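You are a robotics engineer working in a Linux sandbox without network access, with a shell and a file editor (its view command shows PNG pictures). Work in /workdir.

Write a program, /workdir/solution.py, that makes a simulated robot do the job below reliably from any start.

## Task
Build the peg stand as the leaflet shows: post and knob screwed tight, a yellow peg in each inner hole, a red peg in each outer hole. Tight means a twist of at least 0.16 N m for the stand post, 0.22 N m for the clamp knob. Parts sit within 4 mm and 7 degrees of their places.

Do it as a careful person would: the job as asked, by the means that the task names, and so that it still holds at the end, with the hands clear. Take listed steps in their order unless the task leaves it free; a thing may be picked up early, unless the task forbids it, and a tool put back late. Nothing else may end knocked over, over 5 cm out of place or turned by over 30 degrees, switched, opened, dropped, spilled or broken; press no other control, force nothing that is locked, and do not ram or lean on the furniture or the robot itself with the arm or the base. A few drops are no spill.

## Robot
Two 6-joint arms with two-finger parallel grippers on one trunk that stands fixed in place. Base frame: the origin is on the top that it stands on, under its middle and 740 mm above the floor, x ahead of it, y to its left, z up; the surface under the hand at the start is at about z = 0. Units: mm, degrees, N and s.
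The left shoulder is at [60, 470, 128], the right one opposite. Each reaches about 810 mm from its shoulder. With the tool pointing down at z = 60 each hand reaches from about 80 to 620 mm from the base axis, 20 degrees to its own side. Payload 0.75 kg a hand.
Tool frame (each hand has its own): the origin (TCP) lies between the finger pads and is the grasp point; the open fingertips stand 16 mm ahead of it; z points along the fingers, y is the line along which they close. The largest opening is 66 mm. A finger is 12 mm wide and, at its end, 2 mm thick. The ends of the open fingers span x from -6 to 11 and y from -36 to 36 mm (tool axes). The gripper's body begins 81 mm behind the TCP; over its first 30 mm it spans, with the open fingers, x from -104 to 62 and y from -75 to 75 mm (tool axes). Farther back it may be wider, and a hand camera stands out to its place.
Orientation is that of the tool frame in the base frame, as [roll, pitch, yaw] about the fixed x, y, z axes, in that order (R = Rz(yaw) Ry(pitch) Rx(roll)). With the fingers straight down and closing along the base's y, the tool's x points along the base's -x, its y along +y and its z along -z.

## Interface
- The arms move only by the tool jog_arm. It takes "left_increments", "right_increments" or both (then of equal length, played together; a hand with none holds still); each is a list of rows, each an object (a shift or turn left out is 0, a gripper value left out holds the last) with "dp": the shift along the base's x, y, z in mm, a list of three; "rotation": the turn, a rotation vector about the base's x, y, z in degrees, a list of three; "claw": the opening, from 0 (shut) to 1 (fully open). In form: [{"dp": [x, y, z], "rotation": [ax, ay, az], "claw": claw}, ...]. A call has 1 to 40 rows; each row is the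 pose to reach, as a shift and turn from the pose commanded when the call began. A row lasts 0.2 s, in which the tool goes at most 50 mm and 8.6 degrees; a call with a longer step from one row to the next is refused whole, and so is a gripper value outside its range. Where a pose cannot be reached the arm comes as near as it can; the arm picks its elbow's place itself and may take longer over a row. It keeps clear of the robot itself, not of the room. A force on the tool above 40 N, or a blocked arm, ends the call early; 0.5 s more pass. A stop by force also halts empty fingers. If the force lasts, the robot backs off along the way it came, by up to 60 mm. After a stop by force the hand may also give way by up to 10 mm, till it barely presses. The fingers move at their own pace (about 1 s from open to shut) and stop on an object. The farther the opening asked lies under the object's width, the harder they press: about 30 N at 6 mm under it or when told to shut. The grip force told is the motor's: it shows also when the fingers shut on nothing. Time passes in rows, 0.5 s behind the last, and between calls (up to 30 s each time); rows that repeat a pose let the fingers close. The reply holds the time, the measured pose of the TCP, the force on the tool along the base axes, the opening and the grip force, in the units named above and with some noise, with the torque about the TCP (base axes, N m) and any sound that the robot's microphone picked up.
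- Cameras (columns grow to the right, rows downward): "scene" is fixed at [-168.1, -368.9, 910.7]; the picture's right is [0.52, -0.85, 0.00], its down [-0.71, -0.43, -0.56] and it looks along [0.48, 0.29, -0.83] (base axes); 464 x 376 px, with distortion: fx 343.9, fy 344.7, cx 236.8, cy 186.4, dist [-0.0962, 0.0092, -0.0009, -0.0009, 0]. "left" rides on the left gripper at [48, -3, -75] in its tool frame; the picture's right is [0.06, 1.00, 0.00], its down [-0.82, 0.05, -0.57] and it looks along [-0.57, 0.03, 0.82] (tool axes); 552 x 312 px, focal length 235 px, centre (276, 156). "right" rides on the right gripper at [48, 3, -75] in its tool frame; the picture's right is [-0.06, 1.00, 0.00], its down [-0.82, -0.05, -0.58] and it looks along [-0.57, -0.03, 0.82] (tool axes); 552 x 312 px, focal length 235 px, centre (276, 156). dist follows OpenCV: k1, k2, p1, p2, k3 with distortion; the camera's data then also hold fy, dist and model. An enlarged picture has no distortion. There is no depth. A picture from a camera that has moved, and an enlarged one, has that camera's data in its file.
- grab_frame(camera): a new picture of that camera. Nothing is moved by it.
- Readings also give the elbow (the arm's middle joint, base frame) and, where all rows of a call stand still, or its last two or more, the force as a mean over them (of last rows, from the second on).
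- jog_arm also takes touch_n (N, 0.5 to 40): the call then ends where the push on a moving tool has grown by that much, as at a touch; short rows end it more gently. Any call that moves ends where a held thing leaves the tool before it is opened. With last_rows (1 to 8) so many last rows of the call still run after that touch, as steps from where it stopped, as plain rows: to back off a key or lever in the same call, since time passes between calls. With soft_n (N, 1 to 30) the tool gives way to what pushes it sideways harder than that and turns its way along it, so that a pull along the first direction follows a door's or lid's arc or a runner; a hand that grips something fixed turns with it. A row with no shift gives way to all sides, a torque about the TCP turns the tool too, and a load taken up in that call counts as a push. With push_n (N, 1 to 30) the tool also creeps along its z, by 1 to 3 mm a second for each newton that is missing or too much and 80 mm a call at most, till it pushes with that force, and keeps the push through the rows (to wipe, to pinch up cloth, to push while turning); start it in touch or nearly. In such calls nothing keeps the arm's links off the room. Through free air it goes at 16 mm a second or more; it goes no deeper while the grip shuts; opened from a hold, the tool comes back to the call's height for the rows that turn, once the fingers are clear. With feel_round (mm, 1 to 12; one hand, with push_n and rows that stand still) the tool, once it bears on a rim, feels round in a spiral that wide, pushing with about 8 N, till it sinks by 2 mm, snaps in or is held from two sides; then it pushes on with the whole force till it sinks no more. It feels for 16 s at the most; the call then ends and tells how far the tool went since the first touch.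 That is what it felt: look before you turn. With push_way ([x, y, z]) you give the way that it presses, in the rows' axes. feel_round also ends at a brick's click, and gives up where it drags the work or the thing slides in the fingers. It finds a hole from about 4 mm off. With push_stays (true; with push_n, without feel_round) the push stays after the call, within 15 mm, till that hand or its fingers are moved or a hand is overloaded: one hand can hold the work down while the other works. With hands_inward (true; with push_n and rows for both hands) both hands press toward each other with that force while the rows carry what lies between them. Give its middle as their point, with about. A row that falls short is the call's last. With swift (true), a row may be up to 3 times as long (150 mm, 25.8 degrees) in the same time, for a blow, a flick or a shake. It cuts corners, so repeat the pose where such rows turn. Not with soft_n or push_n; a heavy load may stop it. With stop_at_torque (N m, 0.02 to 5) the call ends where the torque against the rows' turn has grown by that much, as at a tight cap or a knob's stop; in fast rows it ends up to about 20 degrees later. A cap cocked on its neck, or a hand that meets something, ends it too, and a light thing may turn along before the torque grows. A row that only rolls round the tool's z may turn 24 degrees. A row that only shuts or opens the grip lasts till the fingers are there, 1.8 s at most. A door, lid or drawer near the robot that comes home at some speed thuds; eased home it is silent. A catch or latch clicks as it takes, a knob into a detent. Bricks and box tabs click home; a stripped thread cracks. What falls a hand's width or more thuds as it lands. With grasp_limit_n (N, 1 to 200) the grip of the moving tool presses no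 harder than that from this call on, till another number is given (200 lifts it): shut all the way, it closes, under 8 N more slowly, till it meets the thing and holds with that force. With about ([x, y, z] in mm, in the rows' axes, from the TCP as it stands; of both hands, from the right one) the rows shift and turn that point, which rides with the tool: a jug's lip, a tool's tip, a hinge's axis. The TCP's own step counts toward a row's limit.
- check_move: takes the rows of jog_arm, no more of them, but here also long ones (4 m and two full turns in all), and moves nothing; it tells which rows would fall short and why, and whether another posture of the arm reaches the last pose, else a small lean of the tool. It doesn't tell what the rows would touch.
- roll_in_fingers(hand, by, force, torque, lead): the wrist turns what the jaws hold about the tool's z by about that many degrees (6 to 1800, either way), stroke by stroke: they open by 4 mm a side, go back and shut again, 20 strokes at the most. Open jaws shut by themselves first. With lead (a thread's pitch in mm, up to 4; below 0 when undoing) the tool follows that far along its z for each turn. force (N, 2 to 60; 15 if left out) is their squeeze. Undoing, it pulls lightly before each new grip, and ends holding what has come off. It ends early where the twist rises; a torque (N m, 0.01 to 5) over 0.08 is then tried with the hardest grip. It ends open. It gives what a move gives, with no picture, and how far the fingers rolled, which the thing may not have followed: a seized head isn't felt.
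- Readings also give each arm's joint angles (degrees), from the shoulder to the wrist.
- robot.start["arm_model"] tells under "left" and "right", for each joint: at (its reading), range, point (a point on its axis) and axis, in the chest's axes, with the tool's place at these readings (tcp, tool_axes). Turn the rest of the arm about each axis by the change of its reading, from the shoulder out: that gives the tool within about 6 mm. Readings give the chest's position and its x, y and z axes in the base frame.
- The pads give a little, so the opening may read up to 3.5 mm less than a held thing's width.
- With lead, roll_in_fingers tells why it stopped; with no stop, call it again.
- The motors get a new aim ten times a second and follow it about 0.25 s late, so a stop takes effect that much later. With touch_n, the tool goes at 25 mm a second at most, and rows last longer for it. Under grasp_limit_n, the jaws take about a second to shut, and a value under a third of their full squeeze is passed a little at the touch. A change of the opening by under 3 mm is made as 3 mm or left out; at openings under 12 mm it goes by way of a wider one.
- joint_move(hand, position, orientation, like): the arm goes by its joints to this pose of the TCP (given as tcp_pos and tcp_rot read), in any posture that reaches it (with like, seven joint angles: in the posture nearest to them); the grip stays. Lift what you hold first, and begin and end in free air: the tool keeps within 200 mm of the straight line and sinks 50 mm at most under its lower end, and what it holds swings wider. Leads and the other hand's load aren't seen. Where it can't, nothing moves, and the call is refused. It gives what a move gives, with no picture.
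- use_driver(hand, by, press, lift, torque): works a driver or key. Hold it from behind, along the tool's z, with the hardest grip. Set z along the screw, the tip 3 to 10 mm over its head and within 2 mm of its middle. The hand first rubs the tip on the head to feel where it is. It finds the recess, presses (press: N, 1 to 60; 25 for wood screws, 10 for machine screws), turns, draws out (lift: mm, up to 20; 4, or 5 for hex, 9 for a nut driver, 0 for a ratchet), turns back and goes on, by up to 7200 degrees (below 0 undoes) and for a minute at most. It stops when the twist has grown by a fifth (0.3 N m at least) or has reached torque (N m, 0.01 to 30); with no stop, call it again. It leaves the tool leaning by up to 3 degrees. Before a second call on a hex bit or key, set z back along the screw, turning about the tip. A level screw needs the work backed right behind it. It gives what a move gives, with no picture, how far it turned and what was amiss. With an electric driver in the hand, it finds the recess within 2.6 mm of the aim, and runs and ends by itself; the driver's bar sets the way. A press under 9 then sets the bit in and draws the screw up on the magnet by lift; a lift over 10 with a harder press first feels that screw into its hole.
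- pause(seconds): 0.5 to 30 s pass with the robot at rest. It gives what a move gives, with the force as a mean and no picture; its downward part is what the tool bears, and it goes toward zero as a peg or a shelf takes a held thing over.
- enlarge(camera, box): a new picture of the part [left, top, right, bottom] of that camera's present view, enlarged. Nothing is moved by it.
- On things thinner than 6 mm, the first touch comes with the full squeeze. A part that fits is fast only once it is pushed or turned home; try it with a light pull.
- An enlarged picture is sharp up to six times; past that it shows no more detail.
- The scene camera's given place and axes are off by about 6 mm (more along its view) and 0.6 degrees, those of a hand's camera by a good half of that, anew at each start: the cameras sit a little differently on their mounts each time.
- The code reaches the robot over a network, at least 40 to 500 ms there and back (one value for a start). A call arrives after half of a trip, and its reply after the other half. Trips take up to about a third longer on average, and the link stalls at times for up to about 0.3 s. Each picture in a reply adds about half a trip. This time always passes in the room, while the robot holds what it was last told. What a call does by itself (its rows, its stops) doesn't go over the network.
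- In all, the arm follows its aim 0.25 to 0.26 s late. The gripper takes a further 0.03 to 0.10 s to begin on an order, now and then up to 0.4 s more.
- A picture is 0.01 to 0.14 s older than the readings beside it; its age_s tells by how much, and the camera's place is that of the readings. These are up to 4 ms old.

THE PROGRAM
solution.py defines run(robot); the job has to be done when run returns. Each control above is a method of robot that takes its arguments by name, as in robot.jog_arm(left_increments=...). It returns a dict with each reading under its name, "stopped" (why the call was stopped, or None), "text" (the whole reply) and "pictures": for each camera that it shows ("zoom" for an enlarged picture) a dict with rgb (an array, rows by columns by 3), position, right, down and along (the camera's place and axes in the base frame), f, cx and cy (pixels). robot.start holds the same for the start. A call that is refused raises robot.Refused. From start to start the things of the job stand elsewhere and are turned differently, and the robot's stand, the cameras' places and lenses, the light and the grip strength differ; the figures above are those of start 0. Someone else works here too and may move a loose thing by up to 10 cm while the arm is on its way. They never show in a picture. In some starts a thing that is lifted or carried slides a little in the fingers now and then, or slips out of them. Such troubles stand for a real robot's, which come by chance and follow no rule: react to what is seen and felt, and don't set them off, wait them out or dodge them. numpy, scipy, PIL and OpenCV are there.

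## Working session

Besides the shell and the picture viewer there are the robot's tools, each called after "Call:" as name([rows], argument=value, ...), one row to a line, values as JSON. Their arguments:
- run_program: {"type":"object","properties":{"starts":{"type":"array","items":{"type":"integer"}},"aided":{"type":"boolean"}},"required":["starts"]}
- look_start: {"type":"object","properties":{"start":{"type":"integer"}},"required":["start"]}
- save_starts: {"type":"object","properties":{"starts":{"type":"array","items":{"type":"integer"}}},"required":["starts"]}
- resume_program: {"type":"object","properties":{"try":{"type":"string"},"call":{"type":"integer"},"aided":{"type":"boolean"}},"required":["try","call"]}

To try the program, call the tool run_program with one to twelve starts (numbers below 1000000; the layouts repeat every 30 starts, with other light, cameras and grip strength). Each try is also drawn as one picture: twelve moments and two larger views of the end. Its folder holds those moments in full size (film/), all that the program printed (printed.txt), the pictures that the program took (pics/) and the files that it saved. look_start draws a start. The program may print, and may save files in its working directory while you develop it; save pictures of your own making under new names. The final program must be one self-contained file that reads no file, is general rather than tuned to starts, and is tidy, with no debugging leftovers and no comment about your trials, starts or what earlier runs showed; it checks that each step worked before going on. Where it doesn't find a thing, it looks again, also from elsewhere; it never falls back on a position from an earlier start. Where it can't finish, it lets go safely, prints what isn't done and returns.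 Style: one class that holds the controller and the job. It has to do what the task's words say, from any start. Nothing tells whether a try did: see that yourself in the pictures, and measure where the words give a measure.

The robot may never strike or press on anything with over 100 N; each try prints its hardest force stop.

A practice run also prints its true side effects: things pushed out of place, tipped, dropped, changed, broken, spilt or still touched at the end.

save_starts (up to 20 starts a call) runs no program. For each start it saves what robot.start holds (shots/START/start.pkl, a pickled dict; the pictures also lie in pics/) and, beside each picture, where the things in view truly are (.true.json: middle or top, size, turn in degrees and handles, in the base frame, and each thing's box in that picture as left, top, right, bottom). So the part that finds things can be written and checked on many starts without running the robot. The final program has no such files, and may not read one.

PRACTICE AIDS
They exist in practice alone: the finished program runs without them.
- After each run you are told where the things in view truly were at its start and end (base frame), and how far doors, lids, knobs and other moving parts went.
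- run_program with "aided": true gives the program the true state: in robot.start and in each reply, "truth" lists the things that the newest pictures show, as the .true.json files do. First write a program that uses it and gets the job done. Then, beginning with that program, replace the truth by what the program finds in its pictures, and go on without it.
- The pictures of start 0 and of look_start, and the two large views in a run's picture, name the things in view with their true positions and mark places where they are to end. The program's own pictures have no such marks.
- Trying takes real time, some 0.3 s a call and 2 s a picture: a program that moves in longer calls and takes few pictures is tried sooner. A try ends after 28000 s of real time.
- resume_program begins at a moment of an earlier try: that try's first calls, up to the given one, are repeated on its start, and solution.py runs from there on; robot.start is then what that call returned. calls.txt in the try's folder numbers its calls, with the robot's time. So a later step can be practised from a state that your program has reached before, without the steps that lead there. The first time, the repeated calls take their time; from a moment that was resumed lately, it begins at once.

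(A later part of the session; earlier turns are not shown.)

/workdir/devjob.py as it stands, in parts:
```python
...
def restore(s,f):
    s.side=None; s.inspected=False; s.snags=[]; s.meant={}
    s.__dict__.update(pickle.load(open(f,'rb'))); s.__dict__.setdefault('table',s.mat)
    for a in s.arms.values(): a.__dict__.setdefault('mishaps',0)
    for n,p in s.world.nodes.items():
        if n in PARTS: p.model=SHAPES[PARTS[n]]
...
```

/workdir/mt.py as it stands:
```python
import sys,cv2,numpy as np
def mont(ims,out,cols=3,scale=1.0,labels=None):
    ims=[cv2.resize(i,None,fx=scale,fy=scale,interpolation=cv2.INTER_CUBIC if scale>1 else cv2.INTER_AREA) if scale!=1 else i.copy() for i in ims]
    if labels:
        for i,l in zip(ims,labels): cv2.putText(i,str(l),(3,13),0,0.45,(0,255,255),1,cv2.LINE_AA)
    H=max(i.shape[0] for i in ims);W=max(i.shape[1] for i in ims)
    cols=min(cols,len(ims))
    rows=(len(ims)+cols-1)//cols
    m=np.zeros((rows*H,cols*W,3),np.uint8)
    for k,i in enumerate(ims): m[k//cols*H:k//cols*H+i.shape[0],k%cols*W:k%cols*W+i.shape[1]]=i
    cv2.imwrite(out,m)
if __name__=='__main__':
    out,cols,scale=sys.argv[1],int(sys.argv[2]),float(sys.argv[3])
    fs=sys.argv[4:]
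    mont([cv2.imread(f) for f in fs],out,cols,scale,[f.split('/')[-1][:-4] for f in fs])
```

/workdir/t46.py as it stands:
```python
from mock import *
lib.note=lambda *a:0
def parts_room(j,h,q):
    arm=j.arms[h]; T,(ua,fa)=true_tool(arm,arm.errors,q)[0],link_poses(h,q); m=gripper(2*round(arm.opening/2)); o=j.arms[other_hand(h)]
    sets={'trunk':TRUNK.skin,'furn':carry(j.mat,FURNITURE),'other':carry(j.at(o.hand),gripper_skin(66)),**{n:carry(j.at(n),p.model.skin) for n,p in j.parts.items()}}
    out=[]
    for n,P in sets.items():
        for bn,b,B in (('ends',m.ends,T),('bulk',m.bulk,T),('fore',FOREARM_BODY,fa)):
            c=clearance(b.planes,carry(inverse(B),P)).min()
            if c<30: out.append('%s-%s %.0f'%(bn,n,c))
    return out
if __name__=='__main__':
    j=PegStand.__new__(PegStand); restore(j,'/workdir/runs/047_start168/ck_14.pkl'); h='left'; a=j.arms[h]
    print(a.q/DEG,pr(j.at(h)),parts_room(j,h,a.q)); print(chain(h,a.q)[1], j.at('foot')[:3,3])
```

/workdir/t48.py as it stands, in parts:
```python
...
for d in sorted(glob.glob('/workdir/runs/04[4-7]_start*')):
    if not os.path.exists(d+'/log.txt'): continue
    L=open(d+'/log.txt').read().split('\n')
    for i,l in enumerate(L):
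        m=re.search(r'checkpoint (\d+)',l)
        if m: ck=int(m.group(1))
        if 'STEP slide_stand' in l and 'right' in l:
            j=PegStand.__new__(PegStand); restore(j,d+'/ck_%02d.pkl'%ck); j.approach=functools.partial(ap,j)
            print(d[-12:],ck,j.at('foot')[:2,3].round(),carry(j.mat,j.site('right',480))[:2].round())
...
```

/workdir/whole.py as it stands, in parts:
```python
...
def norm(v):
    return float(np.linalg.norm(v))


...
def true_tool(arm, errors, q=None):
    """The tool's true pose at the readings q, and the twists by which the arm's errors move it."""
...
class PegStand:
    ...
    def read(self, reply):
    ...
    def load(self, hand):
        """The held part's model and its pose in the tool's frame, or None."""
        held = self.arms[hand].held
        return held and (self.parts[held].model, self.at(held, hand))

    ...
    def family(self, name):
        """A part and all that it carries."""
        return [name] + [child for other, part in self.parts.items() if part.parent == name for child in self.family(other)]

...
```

```bash
cd /workdir; sed -n 558,578p runs/048_start185/log.txt | cut -c1-200; grep -n -E "^(TRUNK|MAT|RAILS|RACKS|LEAFLET|FURN|CLOTH|WALLS)" -A2 src/b_shape.py src/e_world.py | cut -c1-200; sed -n 75,170p src/i_plan.py; cat > t49.py <<'E'
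from t46 import *
import glob,re
for d in sorted(glob.glob('/workdir/runs/0[34]*_start*')):
    if not os.path.exists(d+'/log.txt') or int(d.split('/')[-1][:3])<39: continue
    L=open(d+'/log.txt').read().split('\n')
    for i,l in enumerate(L):
        m=re.search(r'checkpoint (\d+)',l)
        if m: ck=int(m.group(1))
        if 'STEP slide_stand' in l and 'right' in l:
            f=d+'/ck_%02d.pkl'%(ck+1)
            if not os.path.exists(f): continue
            j0=PegStand.__new__(PegStand); restore(j0,d+'/ck_%02d.pkl'%ck)
            j=PegStand.__new__(PegStand); restore(j,f)
            h=min(HANDS,key=lambda h:norm(j.at(h)[:3,3]-j.at('foot')[:3,3]))
            k=next(k for k in range(i+1,len(L)) if 'checkpoint' in L[k])
            g=next((x for x in L[i:k] if 'push' in x),'')
            print(d[-12:],h,(j.arms[h].q/DEG).round().astype(int)[[0,4]],'mat',(j.mat-j0.mat)[:2,3].round(),re.sub(r' +',' ',g[g.find('glide')+7:-5]))
E
python t49.py | sort -k2,2 -k3,3
```

```text
[459 782s] STEP slide_stand ('right', 480)
[460 783s]    jaws r 66 -> 66.0 0.1
[462 790s]    travel r approach [49.5 51.2 50.2 58.2 94.8 76.7] calls 2 miss 6.9 cpu 0.1
[463 790s]   see r f306 chi 4 foot:84 post:86 rightF:86 rightF:89 mat [87, 88]
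[464 792s]    jaws r 44 -> 44.0 0.0
[465 793s]    glide r [-25.3  13.7 -20.1] err [ 0.4 -0.4 -1.3] [ 0.2 -0.1 -0.2] F [ 9.3 12.  -3.3] 
[466 793s]   see r f257 chi 2 foot:87 post:75 rightF:87 rightF:87 mat [84, 88]
[467 795s]    glide r [-15.2   8.1  -9.7] err [0.3 0.2 0.4] [ 0.2 -0.1  0. ] F [0.9 0.6 1.9] 
[468 796s]    jaws r 0 -> 20.4 33.2
[469 800s]    glide r [ -1.  -92.4   2. ] err [-4.6  6.5 -2.1] [-0.  -0.1  0.2] F [ 5.  16.2 -7.7] push
[470 801s]    glide r [ 4.6 -6.5  2.1] err [-4.4  3.7 -2.1] [-0.1 -0.1  0.5] F [ 3.8 14.7 -9.1] push
[471 802s]    glide r [ 4.4 -3.7  2.1] err [-4.   1.4 -2.1] [-0.1 -0.1  0.5] F [ 3.7 14.6 -8.3] push
[472 804s]    glide r [ 4.  -1.4  2.1] err [-3.4  0.6 -2. ] [-0.3 -0.1  0.6] F [ -5.5   3.7 -10.9] push
[473 805s]    glide r [0. 0. 0.] err [-0.1 -0.1  0.2] [ 0.  -0.  -0.1] F [ 1.2  0.3 -2.3] 
[474 806s]    jaws r 66 -> 66.0 0.2
[475 808s]    glide r [ 41.2 -21.8  29.3] err [1.3 0.4 0. ] [-0.3 -0.1 -0.5] F [-1.3 -0.5 -4.5] 
[476 808s]   see s f437 chi 16 foot:78 post:82 hub:82 knob:83 y2:76 y3:77 y4:75 r1:80 r2:79 r3:76 r4:79 arm1:78 arm2:72 arm3:83 arm4:84 mat [81, 86, 85, 81, 83]
[477 808s]   see r f308 chi 9 foot:84 post:82 rightF:88 rightF:88 mat [76, 64]
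[477 808s] checkpoint 12 call 477
[477 808s]   yaws foot 49.0 post -112.0 hub 97.0 knob 69.0
[477 808s] STEP fit_part ('yellow',)
src/b_shape.py:130:TRUNK = body([np.vstack([ring(45, 0, 12), ring(45, 500, 12, (-60, 0))]),
src/b_shape.py-131-              *(np.vstack([ring(100, 0, 12, (60, y)), ring(90, 195, 12, (60, y))]) for y in (-470, 470))])
src/b_shape.py:132:TRUNK.skin = skin(TRUNK.solids, 20.0)
src/b_shape.py:133:MAT_TOP, CELL = 8.0, 30.0
src/b_shape.py-134-
src/b_shape.py-135-# The workplace in the frame of the mat: what is fixed on the mat, what stands round it, and the walls.
src/b_shape.py:136:MAT_SIZE, WALLS = np.array([170.5, 380.5]), np.array([[-1, 0, 0, 410], [0, 1, 0, 648], [0, -1, 0, 690]])
src/b_shape.py:137:MAT = shape((-1, 0.3, 0.3), blocks=[block(*np.outer(MAT_SIZE, (-1, 1)).flat, 0, MAT_TOP - 0.5)], slack=1.5)
src/b_shape.py:138:RAILS = [shape(WOOD, blocks=[block(-150, 69.5, y - 5, y + 5, MAT_TOP, 29.5)], slack=1.0) for y in (202, 278.5)]
src/b_shape.py:139:RACKS = [shape(WOOD, blocks=[block(x - 15, x + 15, -354, -172, MAT_TOP, 54)], slack=1.0) for x in (-57.7, -122.5)]
src/b_shape.py-140-CHOCK = body([block(55, 65, -170, -160, MAT_TOP, 24)])
src/b_shape.py:141:LEAFLET = body([np.array([(x, y, z) for x, z in ((185, 0), (245, 285), (400, 285), (400, 0)) for y in (-10, 420)], float)])
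src/b_shape.py:142:CLOTH = body([block(-140, 90, 440, 650, 0, 120)])
src/b_shape.py:143:FURNITURE = np.vstack([*(skin(model.solids, 3) for model in (*RAILS, CHOCK)), *(skin(model.solids, 6) for model in RACKS),
src/b_shape.py-144-                       skin(LEAFLET.solids + CLOTH.solids, 20), MAT.points[MAT.points[:, 2] > 7][::6]])
src/b_shape.py-145-

    def any_pick(self, name):
        """A stance for picking a part up that is to change its place or its grip."""
        holds = loose_grasps(PARTS[name])
        own = np.array([hold.cost - hold.lever / 2 + hold.tilt + 1.5 for hold in holds])
        for least in (LEAST_ROOM, 4, 1):
            stance = min((cheapest_hold(own, [self.pickups(hand, name, holds, least)]) for hand in HANDS), key=lambda found: found[0])[1]
            if stance:
                return stance
        if self.parts[name].parent == "mat":
            self.forget(name)
        raise Trouble(f"cannot get hold of the {name}")

    def held(self, hand):
        """The present hold of a hand, as the only one of a list."""
        return [Record(**{**vars(self.arms[hand].hold), "T": self.at(hand, self.arms[hand].held)})]

    def setdowns(self, hand, rests):
        """Stances, the best first, in which a hand can put its part down in one of the rests, clear of other things
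        and of the foot's way."""
        name = self.arms[hand].held
        model, alike = self.parts[name].model, ALIKE[PARTS[name]]
        stops = [self.at("foot", "mat")[:3, 3], *(self.site(*side) for side in SIDES["knob" in self.tight:])]
        track = np.vstack([np.linspace(a, b, 10) for a, b in zip(stops, stops[1:])])
        points = np.vstack([carry(inverse(self.mat), self.obstacles(hand, (other_hand(hand),)).points),
                            *(ring(r, 0, r // 2, spot) for spot in track for r in (30, 60, 90))])
        frames = (pose(SHELF + np.outer(ground(SHELF) - MAT_TOP, Z))[:, None] @ rests).reshape(-1, 4, 4)
        outlines = np.einsum("nij,kj->nki", frames[:, :2, :3], model.skin[::1 + len(model.skin) // 80]) + frames[:, None, :2, 3]
        gaps = cKDTree(points[:, :2]).query(outlines, distance_upper_bound=35)[0].min(1).clip(0, 35)
        beyond = (np.abs(outlines) - MAT_SIZE).max(2)
        free = (gaps > 14) & ((beyond.max(1) < 0) | (beyond.min(1) > 30))
        frames, crowding = self.mat @ frames[free], (35 - gaps[free]) / 10 + 4 * (beyond.min(1) > 0)[free]
        past = distance_to_way(carry(self.mat, stops[1]), SHOULDER[hand], frames[:, :3, 3])
        crowding += 4 * (1 - past / 230).clip(0)
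        cost = awkwardness(reach(self.arms[hand], frames[:, None] @ alike[::2] @ self.held(hand)[0].T)).min((1, 2))
        order = list(cheapest(cost + crowding + 2 * self.random.random(len(cost)), 400))
        for drops in ((0, 5), (15, 30), (45,)):
            found = None
            for (i,) in order:
                for drop in drops:
                    stance = self.stances(hand, name, shifted(frames[i], drop * Z) @ alike, self.held(hand), RISE,
                                          crowding[i] + min(drop, 5), LEAST_ROOM - 2).best(0)
                    if stance:
                        found = Record(**{**vars(stance), "frame": shifted(stance.frame, -drop * Z), "drop": drop})
                        yield found
                        break
            if found:
                return

    def offers(self, hand):
        """Stances, the best first, in which a hand holds its part out to the other."""
        arm, obstacles, load = self.arms[hand], self.obstacles(hand, (other_hand(hand),)), self.load(hand)
        tools = np.array([pose(np.tile(point, (len(ATTITUDES), 1)), ATTITUDES) for point in MEETING_POINTS])
        q = reach(arm, tools)
        cost = awkwardness(q) + 2 * self.random.random(q.shape[:-1])
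        for index in cheapest(cost, 600):
            if self.room(hand, q[index], obstacles, load=load) >= TRAVEL_ROOM:
                yield Record(cost=awkwardness(q[index]), risen=q[index], frame=tools[index[:2]] @ load[1])

    def change_of_grip(self, giver):
        """Plans how a held part gets into a grasp that can put it in, by way of the mat or of the other hand.

        Gives where the giver takes it and the stance in which it is taken again."""
        name = self.arms[giver].held
        kind, options = PARTS[name], []
        setdowns = list(itertools.islice(self.setdowns(giver, lying(kind)), 40))
        for hand in HANDS:
            insertions = [self.insertions(hand, name, socket, grasps(kind)) for socket in self.sockets(kind)]
            worth = []
            for k, hold in enumerate(grasps(kind)):
                fitting = [insertion.best(k).cost for insertion in insertions if insertion.bound[k] < 3 and insertion.best(k)]
                worth.append(hold.cost + (hold.lever + min(fitting) if fitting else 6 + hold.tilt))
            routes = [(setdowns, grasps(kind), np.array(worth), ALIKE[kind], RISE)]
            if hand != giver:
                holds = [(Record(**{**vars(grasps(kind)[k]), "T": S @ grasps(kind)[k].T}), worth[k])
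                         for k in np.argsort(worth)[:150] for S in ALIKE[kind][::1 + len(ALIKE[kind]) // 8]]
                holds = ((hold, cost, room_between(hold, self.held(giver)[0], 10)) for hold, cost in holds)
                holds = list(itertools.islice(((hold, cost + max(0, 18 - room) / 4) for hold, cost, room in holds if room > 10), 60))
                routes.append((list(itertools.islice(self.offers(giver), 150)), [hold for hold, _ in holds],
                               np.array([cost + 1 for _, cost in holds]), ALIKE[kind][:1], 0.0))
            for stops, holds, own, alike, rise in routes:
                if stops and holds:
                    frames = (np.array([stop.frame for stop in stops])[:, None] @ alike[::1 + len(alike) // 16]).reshape(-1, 4, 4)
                    each = len(frames) // len(stops)
                    cost, stance = cheapest_hold(own, [self.stances(hand, name, frames, holds, rise, np.repeat([s.cost for s in stops], each))])
                    if stance:
                        options.append((cost, stops[np.abs(frames - stance.frame).sum((1, 2)).argmin() // each], stance))
        if not options:
            raise Trouble(f"no way to change the grip on the {name}")
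        return min(options, key=lambda option: option[0])[1:]
/041_start66 left [-38  90] mat [-2.  1.]  [ 18.9 -72.2 2. ] err [ 0.1 3.4 -1.8] [ 0.5 -0. -0.5] F [-9.4 16. -2.5]
/043_start96 left [-38  91] mat [  3. -10.]  [ 18.8 -73.1 2. ] err [-0.7 6. -2.8] [ 0.5 0.2 -0.7] F [-10.2 16.5 -0.9]
048_start186 left [-38  90] mat [ 1. -6.]  [ 19.8 -72.7 2. ] err [ 0.2 5.1 -3.6] [ 1. 0.3 -0.1] F [-9.6 14.9 -3. ]
/043_start96 left [-39  92] mat [ 1. -1.]  [ 3.7 -19.2 2. ] err [ 0.1 6.5 -2.2] [ 1. 0.4 -0.5] F [-9.2 17.5 -1.8]
046_start143 left [-41  85] mat [  4. -23.]  [ 11.7 -141. 2. ] err [ 4.6 5.3 -3.9] [0.9 0.5 0.2] F [-10.4 18.3 -3.3]
/040_start77 left [-42  76] mat [ 0. -1.]  [ 2.9 -13.8 2. ] err [-1.1 6.1 -2. ] [ 0.9 0.6 -0.6] F [-9.3 17.8 -0.1]
/043_start97 left [-42  79] mat [ 0. -1.]  [ 2.1 -17.8 2. ] err [ 0.4 7.7 -2.8] [ 0.6 0.4 -0.8] F [-8.7 18.7 0.8]
041_start107 left [-42  69] mat [-1. -7.]  [-25.1 -98.7 2. ] err [ 8.4 6.5 -5.5] [ 0.8 -0.1 1.1] F [-3.8 12.2 -4.6]
/040_start67 left [-43  72] mat [ 1. -2.]  [ 22.2 -24.6 2. ] err [-7.4 5.4 -2.4] [ 1.3 0.7 -1.5] F [-13.7 16.4 -0.9]
/040_start77 left [-43  74] mat [-0. -9.]  [ -28.3 -105.6 2. ] err [ 5.8 6.8 -5.6] [1.2 0.2 1. ] F [-3.6 14.3 -2.8]
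/040_start87 left [-43  90] mat [ 1. -2.]  [ 9. -20.7 2. ] err [-2.7 5.9 -2.5] [ 1.1 0.4 -0.9] F [-11.3 18.4 -0.3]
/043_start97 left [-43  77] mat [-0. -8.]  [ -17.9 -117.2 2. ] err [ 4.9 7.5 -6.1] [0.9 0.4 0.3] F [-5.7 13.9 -4.5]
/046_start91 left [-43 101] mat [ 0. -1.]  [ 1.5 -14.9 2. ] err [ 0.9 5.4 -2.1] [ 1.1 0.7 -0.3] F [-12.5 22.6 0.2]
046_start118 left [-43  85] mat [  4. -11.]  [ 34.2 -106.4 2. ] err [-2. 5.7 -5.2] [ 1. 0.3 -0.6] F [-10. 17.3 -4.9]
046_start128 left [-43  78] mat [  2. -16.]  [ -4.2 -131. 2. ] err [ 2.3 7.3 -6.3] [1.3 0.4 0.3] F [-6.9 17.1 -2.9]
048_start196 left [-43  79] mat [-0. -0.]  [ -4.1 -13.6 2. ] err [ 4. 5.8 -2.3] [0.6 0.3 0.3] F [-7.5 19.1 -1. ]
048_start196 left [-43  79] mat [-1. -7.]  [ -28.5 -113.8 2. ] err [ 9.3 8.1 -5.2] [1.3 0.2 0.9] F [-4.2 14.1 -3.4]
/041_start85 left [-44  74] mat [-0. -1.]  [ -27.1 -102.7 2. ] err [ 7.8 7.4 -3.3] [ 0.7 -0.5 0.8] F [-5.5 17.6 -0.5]
047_start169 left [-44  82] mat [ 0. -9.]  [ 3.9 -103.7 2. ] err [ 5.6 8.3 -3.2] [0.9 0.1 0. ] F [-6.9 17.2 -2.1]
047_start170 left [-44  76] mat [  0. -10.]  [ -18. -108. 2.] err [ 6.8 7. -5.7] [ 1.1 -0. 0.9] F [-5.4 16. -2.9]
047_start160 left [-45  86] mat [ 1. -4.]  [ -2.4 -114.1 2. ] err [ 4.1 6.3 -3. ] [1.3 0.2 0.1] F [-8.1 18.4 -3.9]
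/043_start95 left [-47  93] mat [-0. -4.]  [ -7.4 -85.4 2. ] err [ 5.3 6.9 -3.3] [ 1. -0.1 0.1] F [-6.5 17.5 -2.2]
/041_start63 left [-49  85] mat [ 0. -6.]  [ -17.7 -102.5 2. ] err [ 7.5 8.7 -3.6] [1.1 0.1 0.4] F [-6.8 18.9 -2.6]
041_start107 left [-49 -43] mat [ 0. -1.]  [ -6.2 -18.4 2. ] err [ 6.2 6.1 -2.6] [0.6 0.7 0.8] F [-2.7 18. 1.7]
/040_start87 left [-77 -26] mat [ -0. -12.]  [ 7.5 -128.4 2. ] err [ 8.9 8. -8. ] [0.8 0.9 1.2] F [-0.1 12.7 -3.8]
/040_start74 left [-82 -35] mat [ -1. -12.]  [ -9.6 -153.7 2. ] err [13.9 11.6 -8. ] [1.4 0.7 2. ] F [ 1. 15.8 -4.4]
/043_start90 left [-82 -33] mat [ 0. -7.]  [ 12.1 -107.5 2. ] err [ 6.3 8.8 -9.5] [1.3 0.4 1. ] F [ 0.2 13. -3.7]
/043_start91 left [-82 -37] mat [ -0. -11.]  [ -5.9 -126.9 2. ] err [10.9 9.1 -6.7] [0.8 0.5 1.5] F [-0.3 15.9 -1.5]
/046_start94 left [-83 -39] mat [ 0. -6.]  [ -7.2 -119.1 2. ] err [ 6.8 8. -3.9] [0.3 0.2 1.3] F [-1.2 19.2 -0.6]
047_start162 left [-83 -29] mat [ 0. -1.]  [ 7.8 -119.2 2. ] err [ 4.3 5.8 -4.6] [-0.1 0.4 0.7] F [-2.8 19.2 0.3]
047_start164 left [-83 -36] mat [ -2. -10.]  [ -8.3 -151.9 2. ] err [ 9.5 10. -8.2] [1.4 0.1 0.9] F [ 0. 15.4 -4. ]
047_start174 left [-83 -31] mat [ -2. -10.]  [ -13.4 -136.1 2. ] err [12.2 10.5 -8.3] [1.1 0.5 1.6] F [ 2.1 12.4 -4.4]
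/041_start70 left [-84 -30] mat [ -0. -10.]  [ -1.9 -123.5 2. ] err [10.6 10.3 -6.6] [0.9 0. 1.6] F [ 0.6 16.8 -2.7]
/040_start89 left [-85  70] mat [  7. -19.]  [ 44.4 -146.4 2. ] err [ 4.4 9.3 -4.3] [1.3 0.1 0.9] F [-4.8 20.7 -1.6]
/041_start84 left [-85 -40] mat [ 1. -9.]  [ -4.7 -132.1 2. ] err [12.7 10.6 -5.5] [0.6 0.3 2. ] F [ 2.3 14.5 -3.6]
047_start179 left [-85  71] mat [  3. -14.]  [ 40.9 -148.6 2. ] err [ 3.8 7.2 -6.5] [1.2 0. 1.1] F [-5. 19.8 -3.8]
/040_start82 left [-86  81] mat [ 0. -6.]  [ 15.3 -165.4 2. ] err [ 6.4 8.3 -3.1] [ 1.2 -0.2 1.3] F [-3. 22.7 -1.3]
/040_start83 left [-86 -44] mat [ 0. -1.]  [ -5.6 -148.4 2. ] err [ 7.2 6.9 -4.8] [1.2 0.2 0.7] F [-1.4 18.6 -2.7]
041_start112 left [-86  94] mat [ 1. -7.]  [ 21.6 -164. 2. ] err [ 3.4 6.6 -2.4] [0.6 0.3 1.2] F [-3.3 23. -3.3]
046_start142 left [-86  92] mat [  3. -22.]  [ 10.4 -178.5 2. ] err [10. 8.9 -3.1] [0.9 0.2 1.4] F [-2.7 25.1 -2.4]
047_start152 left [-86  85] mat [ 1. -4.]  [ 10.9 -168.7 2. ] err [ 7.1 7. -2.2] [ 1.2 -0.1 1.3] F [-2.6 22.3 -2.1]
/046_start91 left [-87 -47] mat [ -0. -11.]  [ -12.2 -129.4 2. ] err [13. 11.1 -5.9] [ 0.6 -0.2 2.2] F [ 1.4 16.4 -3.3]
041_start111 left [-88  81] mat [  2. -12.]  [ 9.6 -152. 2. ] err [ 7. 7.6 -3.2] [0.8 0.8 1.4] F [-1.4 20.1 -3.9]
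046_start135 left [-88  74] mat [ 1. -8.]  [ -2.7 -162.2 2. ] err [ 7.2 7.3 -3.3] [1.3 0.1 0.7] F [-1.9 23.3 -1. ]
046_start147 left [-88  85] mat [ 1. -9.]  [ -4.4 -130. 2. ] err [ 6.4 7.9 -3.1] [0.7 0.7 1.6] F [-0.7 20.2 -4.7]
047_start159 left [-88  89] mat [  1. -15.]  [ -13.1 -157.4 2. ] err [12.4 9.7 -3.3] [ 0.6 -0. 2.2] F [ 0.3 19.4 -3.3]
047_start168 left [-88  98] mat [ 0. -6.]  [ -19.3 -141.5 2. ] err [ 7.9 7. -2.2] [0.2 0.2 1.8] F [-0.3 22.2 -4.4]
/040_start69 left [-89  92] mat [ -0. -12.]  [ -21.7 -159.3 2. ] err [12.4 9. -3.2] [0.6 0.1 2.1] F [ 0.5 20.4 -3.1]
046_start141 left [-89  82] mat [  3. -13.]  [ -0.1 -163.9 2. ] err [ 7.4 6.5 -2.3] [0.4 0.1 1.1] F [-0.9 21.9 -2.2]
047_start175 left [-89 -43] mat [ -2. -10.]  [ -24.3 -101.9 2. ] err [16.5 12.9 -4.8] [ 0.8 -0.1 2.5] F [ 3.4 15.5 -1.8]
/040_start81 left [-90  84] mat [  3. -14.]  [ 10. -147.7 2. ] err [ 7.8 7.2 -3.3] [0.9 0. 1.2] F [-2.2 22.2 -2.4]
043_start106 left [-91  98] mat [ 0. -3.]  [ -24.3 -118.3 2. ] err [ 9. 9.1 -1.9] [1.1 0.2 1.5] F [ 0.7 22.7 -0.8]
046_start128 right [ 89 102] mat [ 0. -0.]  [ -3.3 -10.8 2. ] err [-1.1 3.2 -2.1] [ 0.2 -0.1 0.7] F [ 4. 20.2 -7. ]
047_start178 right [ 82 -39] mat [ 2. -6.]  [ 39.3 -104.6 2. ] err [-16.6 9.2 -2. ] [-0.1 0.2 2.1] F [-4.9 13.5 -8.3]
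048_start195 right [35 65] mat [ -7. -23.]  [ -6. -161.3 2. ] err [-9.8 10.2 -1.9] [ 0.4 -0.3 1.3] F [ 6.5 20.7 -8.6]
/040_start86 right [36 87] mat [-1. -8.]  [ 2. -125.3 2. ] err [-4.6 3.7 -1.7] [ 0.2 -0.1 0.8] F [ 5. 14.5 -11.8]
046_start146 right [36 82] mat [ -2. -11.]  [ 4.6 -133.6 2. ] err [-8.6 6.8 -1.9] [-0. 0.2 0.6] F [ 5.7 14.1 -6.7]
048_start184 right [37 76] mat [-2. -6.]  [ -12.4 -122.2 2. ] err [-2.4 4.7 -1.4] [ 0.4 0.3 -0.4] F [ 6.9 15.4 -8.6]
048_start180 right [38 62] mat [  1. -10.]  [ 11.4 -114.5 2. ] err [-9.2 6.6 -1.4] [ 0. -0.3 1.6] F [ 3.3 16. -8.2]
043_start102 right [39 92] mat [-1. -8.]  [ 7.1 -119.2 2. ] err [-6. 6.4 -1.1] [0.1 0.4 0.6] F [ 5.3 15.4 -8.8]
046_start133 right [39 86] mat [-2. -8.]  [ -10.5 -117.6 2. ] err [-4.5 4.4 -2. ] [ 0.2 -0.2 0.1] F [ 8.1 15.2 -8.2]
048_start181 right [39 55] mat [-2. -8.]  [ -15.7 -127.3 2. ] err [-2.3 5.3 -2. ] [ 0.6 -0.4 0.2] F [ 6.9 15. -11.7]
048_start191 right [39 62] mat [  0. -12.]  [ 10.7 -112.3 2. ] err [-11. 6.7 -1.9] [ 0.1 -0. 1.5] F [ 2.4 14.4 -8. ]
/041_start80 right [40 84] mat [-0. -0.]  [ -23.7 -108.9 2. ] err [-0.2 0.9 -1.4] [ 0. -0. 0.5] F [ 8.5 14.3 -10.5]
041_start109 right [40 83] mat [-0. -4.]  [ 1.8 -98.7 2. ] err [-2.7 5.8 -1.8] [0.1 0.1 0.2] F [ 7.1 16.1 -7.5]
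048_start187 right [40 67] mat [-2. -7.]  [ -9.4 -116.8 2. ] err [-3.6 5.9 -2.1] [ 0.7 -0.5 0.1] F [ 6.1 15.2 -9.3]
/040_start67 right [41 67] mat [ -5. -19.]  [ -14.2 -111.8 2. ] err [-2.2 5. -2.5] [ 0.5 -0.5 0.4] F [ 6.9 14.3 -9.8]
/043_start93 right [41 82] mat [-1. -5.]  [ -15. -102.2 2. ] err [-3.2 2.9 -2. ] [-0.1 -0.2 0. ] F [ 8.4 15.4 -3.4]
048_start185 right [43 92] mat [-1. -9.]  [ -1. -92.4 2. ] err [-4.6 6.5 -2.1] [-0. -0.1 0.2] F [ 5. 16.2 -7.7]
048_start197 right [43 62] mat [-15.   3.]  [ -24.8 -104.9 2. ] err [-0. 6.3 -1.7] [ 0.6 -0.5 -0.3] F [10.1 23.3 -9.4]
/040_start65 right [44 96] mat [-0. -4.]  [ -1.1 -89.3 2. ] err [-2.5 3.5 -1.9] [-0.2 -0. 0.2] F [ 6.5 17.2 -2.4]
048_start193 right [44 52] mat [ -0. -30.]  [ 6.6 -110.8 2. ] err [-6.5 6.6 -2.1] [-0. -0.1 0.9] F [ 6.5 21.9 -11.7]
048_start183 right [46 49] mat [-2. -8.]  [-17.3 -97.6 2. ] err [-3.6 2.1 -2.3] [-0. 0. -0.1] F [ 4.9 15. -9.7]
043_start101 right [80 29] mat [-2. -9.]  [ -11.5 -128. 2. ] err [-7.9 6.3 -2.9] [-0.1 0.2 1.3] F [ 0.9 16.5 -9.3]
/041_start78 right [82 34] mat [ -2. -11.]  [ -21.3 -141.5 2. ] err [-5.6 4.8 -1.7] [-0.5 -0.3 1.1] F [ 1.7 15.8 -2. ]
043_start119 right [84 62] mat [  0. -12.]  [ 14.6 -180.7 2. ] err [-12.3 10.7 -2.4] [-0.5 -0. 3. ] F [-2.2 15.8 -8.8]
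046_start143 right [84 97] mat [-0.  0.]  [ 5.3 -18.8 2. ] err [-7. 6.9 -2. ] [0.3 0.2 0.9] F [ 0. 19. -5.6]
046_start107 right [90 45] mat [-4. -7.]  [ -33.9 -117. 2. ] err [-4.2 2.8 -2.5] [0.1 0.2 0.9] F [ 3.8 13.3 -9.8]
```

```bash
cd /workdir; cat > t50.py <<'E'
from t46 import *
import glob,re
def loads(f):
    out=[]
    with open(f,'rb') as fh:
        while 1:
            try: out.append(pickle.load(fh))
            except EOFError: return out
for d in sorted(glob.glob('/workdir/runs/048_start*')):
    L=open(d+'/log.txt').read().split('\n')
    for i,l in enumerate(L):
        m=re.search(r'checkpoint (\d+)',l)
        if m: ck=int(m.group(1))
        if 'STEP slide_stand' in l and 'right' in l:
            j=PegStand.__new__(PegStand); restore(j,d+'/ck_%02d.pkl'%ck)
            ld=next(x for x in loads(d+'/leads.pkl') if x[0]>j.n and x[4] is not None)
            h=ld[1]; j.arms[h].opening=20
            for n in j.family('foot')[::-1]: del j.parts[n]
            T=true_tool(j.arms[h],j.arms[h].errors,ld[3][-1])[0]
            print(d[-8:],h,'z',T[:3,2]*100,'x',T[:3,0]*100,parts_room(j,h,ld[3][-1]))
E
python t50.py; grep -n "FOOT_RADIUS" src/b_shape.py | head -3; python mt.py v/m.png 2 1.6 runs/048_start197/o/0506.jpg runs/048_start195/o/0481.jpg runs/048_start197/o/0496.jpg runs/048_start197/o/0507.jpg
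```

```text
start180 right z [-44.3  72.2 -53.1] x [-27.1  45.7  84.7] ['bulk-furn 25', 'bulk-red 1 26']
start181 right z [-26.4  80.4 -53.2] x [-16.2  50.7  84.6] ['bulk-furn -9', 'bulk-yellow 2 12', 'bulk-yellow 3 24', 'bulk-red 1 -0']
start183 right z [-21.9  81.9 -53. ] x [-12.9  51.4  84.8] ['bulk-furn -6', 'bulk-yellow 2 27', 'bulk-yellow 3 14', 'bulk-red 1 3']
start184 right z [-58.2  61.6 -53.1] x [-37.4  37.6  84.8] []
start185 right z [-74.3  40.5 -53.4] x [-46.8  25.6  84.6] ['bulk-furn 25', 'bulk-red 1 17']
start186 left z [-68.5 -50.3 -52.7] x [-42.9 -30.6  85. ] []
start187 right z [-49.5  69.  -52.8] x [-31.   42.7  84.9] ['ends-furn 29', 'bulk-furn -9', 'bulk-yellow 2 18', 'ends-yellow 3 19', 'bulk-yellow 3 7', 'bulk-red 1 -12', 'bulk-red 3 23']
start191 right z [-35.8  77.  -52.8] x [-22.5  47.8  84.9] ['bulk-furn 4', 'bulk-yellow 3 22', 'bulk-red 1 12']
start193 right z [-20.9  82.1 -53.2] x [-13.5  51.5  84.7] ['bulk-furn -12', 'bulk-yellow 2 26', 'bulk-yellow 3 21', 'bulk-red 1 -15']
start195 right z [-33.6  77.7 -53.2] x [-21.7  48.6  84.7] ['ends-furn 28', 'bulk-furn -15', 'bulk-yellow 1 0', 'ends-yellow 3 20', 'bulk-yellow 3 3', 'bulk-red 1 -20', 'bulk-red 2 25', 'bulk-red 3 20']
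start196 left z [-58.6 -61.5 -52.7] x [-36.7 -37.9  85. ] []
start196 left z [-58.6 -61.4 -52.9] x [-36.6 -38.2  84.9] []
start197 right z [-43.1  72.7 -53.5] x [-27.3  46.   84.5] ['ends-furn 28', 'bulk-furn -17', 'bulk-yellow 2 -6', 'ends-yellow 3 19', 'bulk-yellow 3 3', 'bulk-red 1 -27', 'bulk-red 2 25', 'bulk-red 3 22']
104:FOOT_RADIUS, DISH_RADIUS, STEEL_RADIUS = 85, 81, 4
105:RIM = np.array([ring(radius, z, 24) for radius in (DISH_RADIUS + 0.7, FOOT_RADIUS) for z in (12, 21.7)])
107:    "foot": shape(GREEN, [(FOOT_RADIUS, 0), (FOOT_RADIUS, 12), (24, 12), (12, 26), (3.6, 26), (3.6, 40)], slack=0.25,
```

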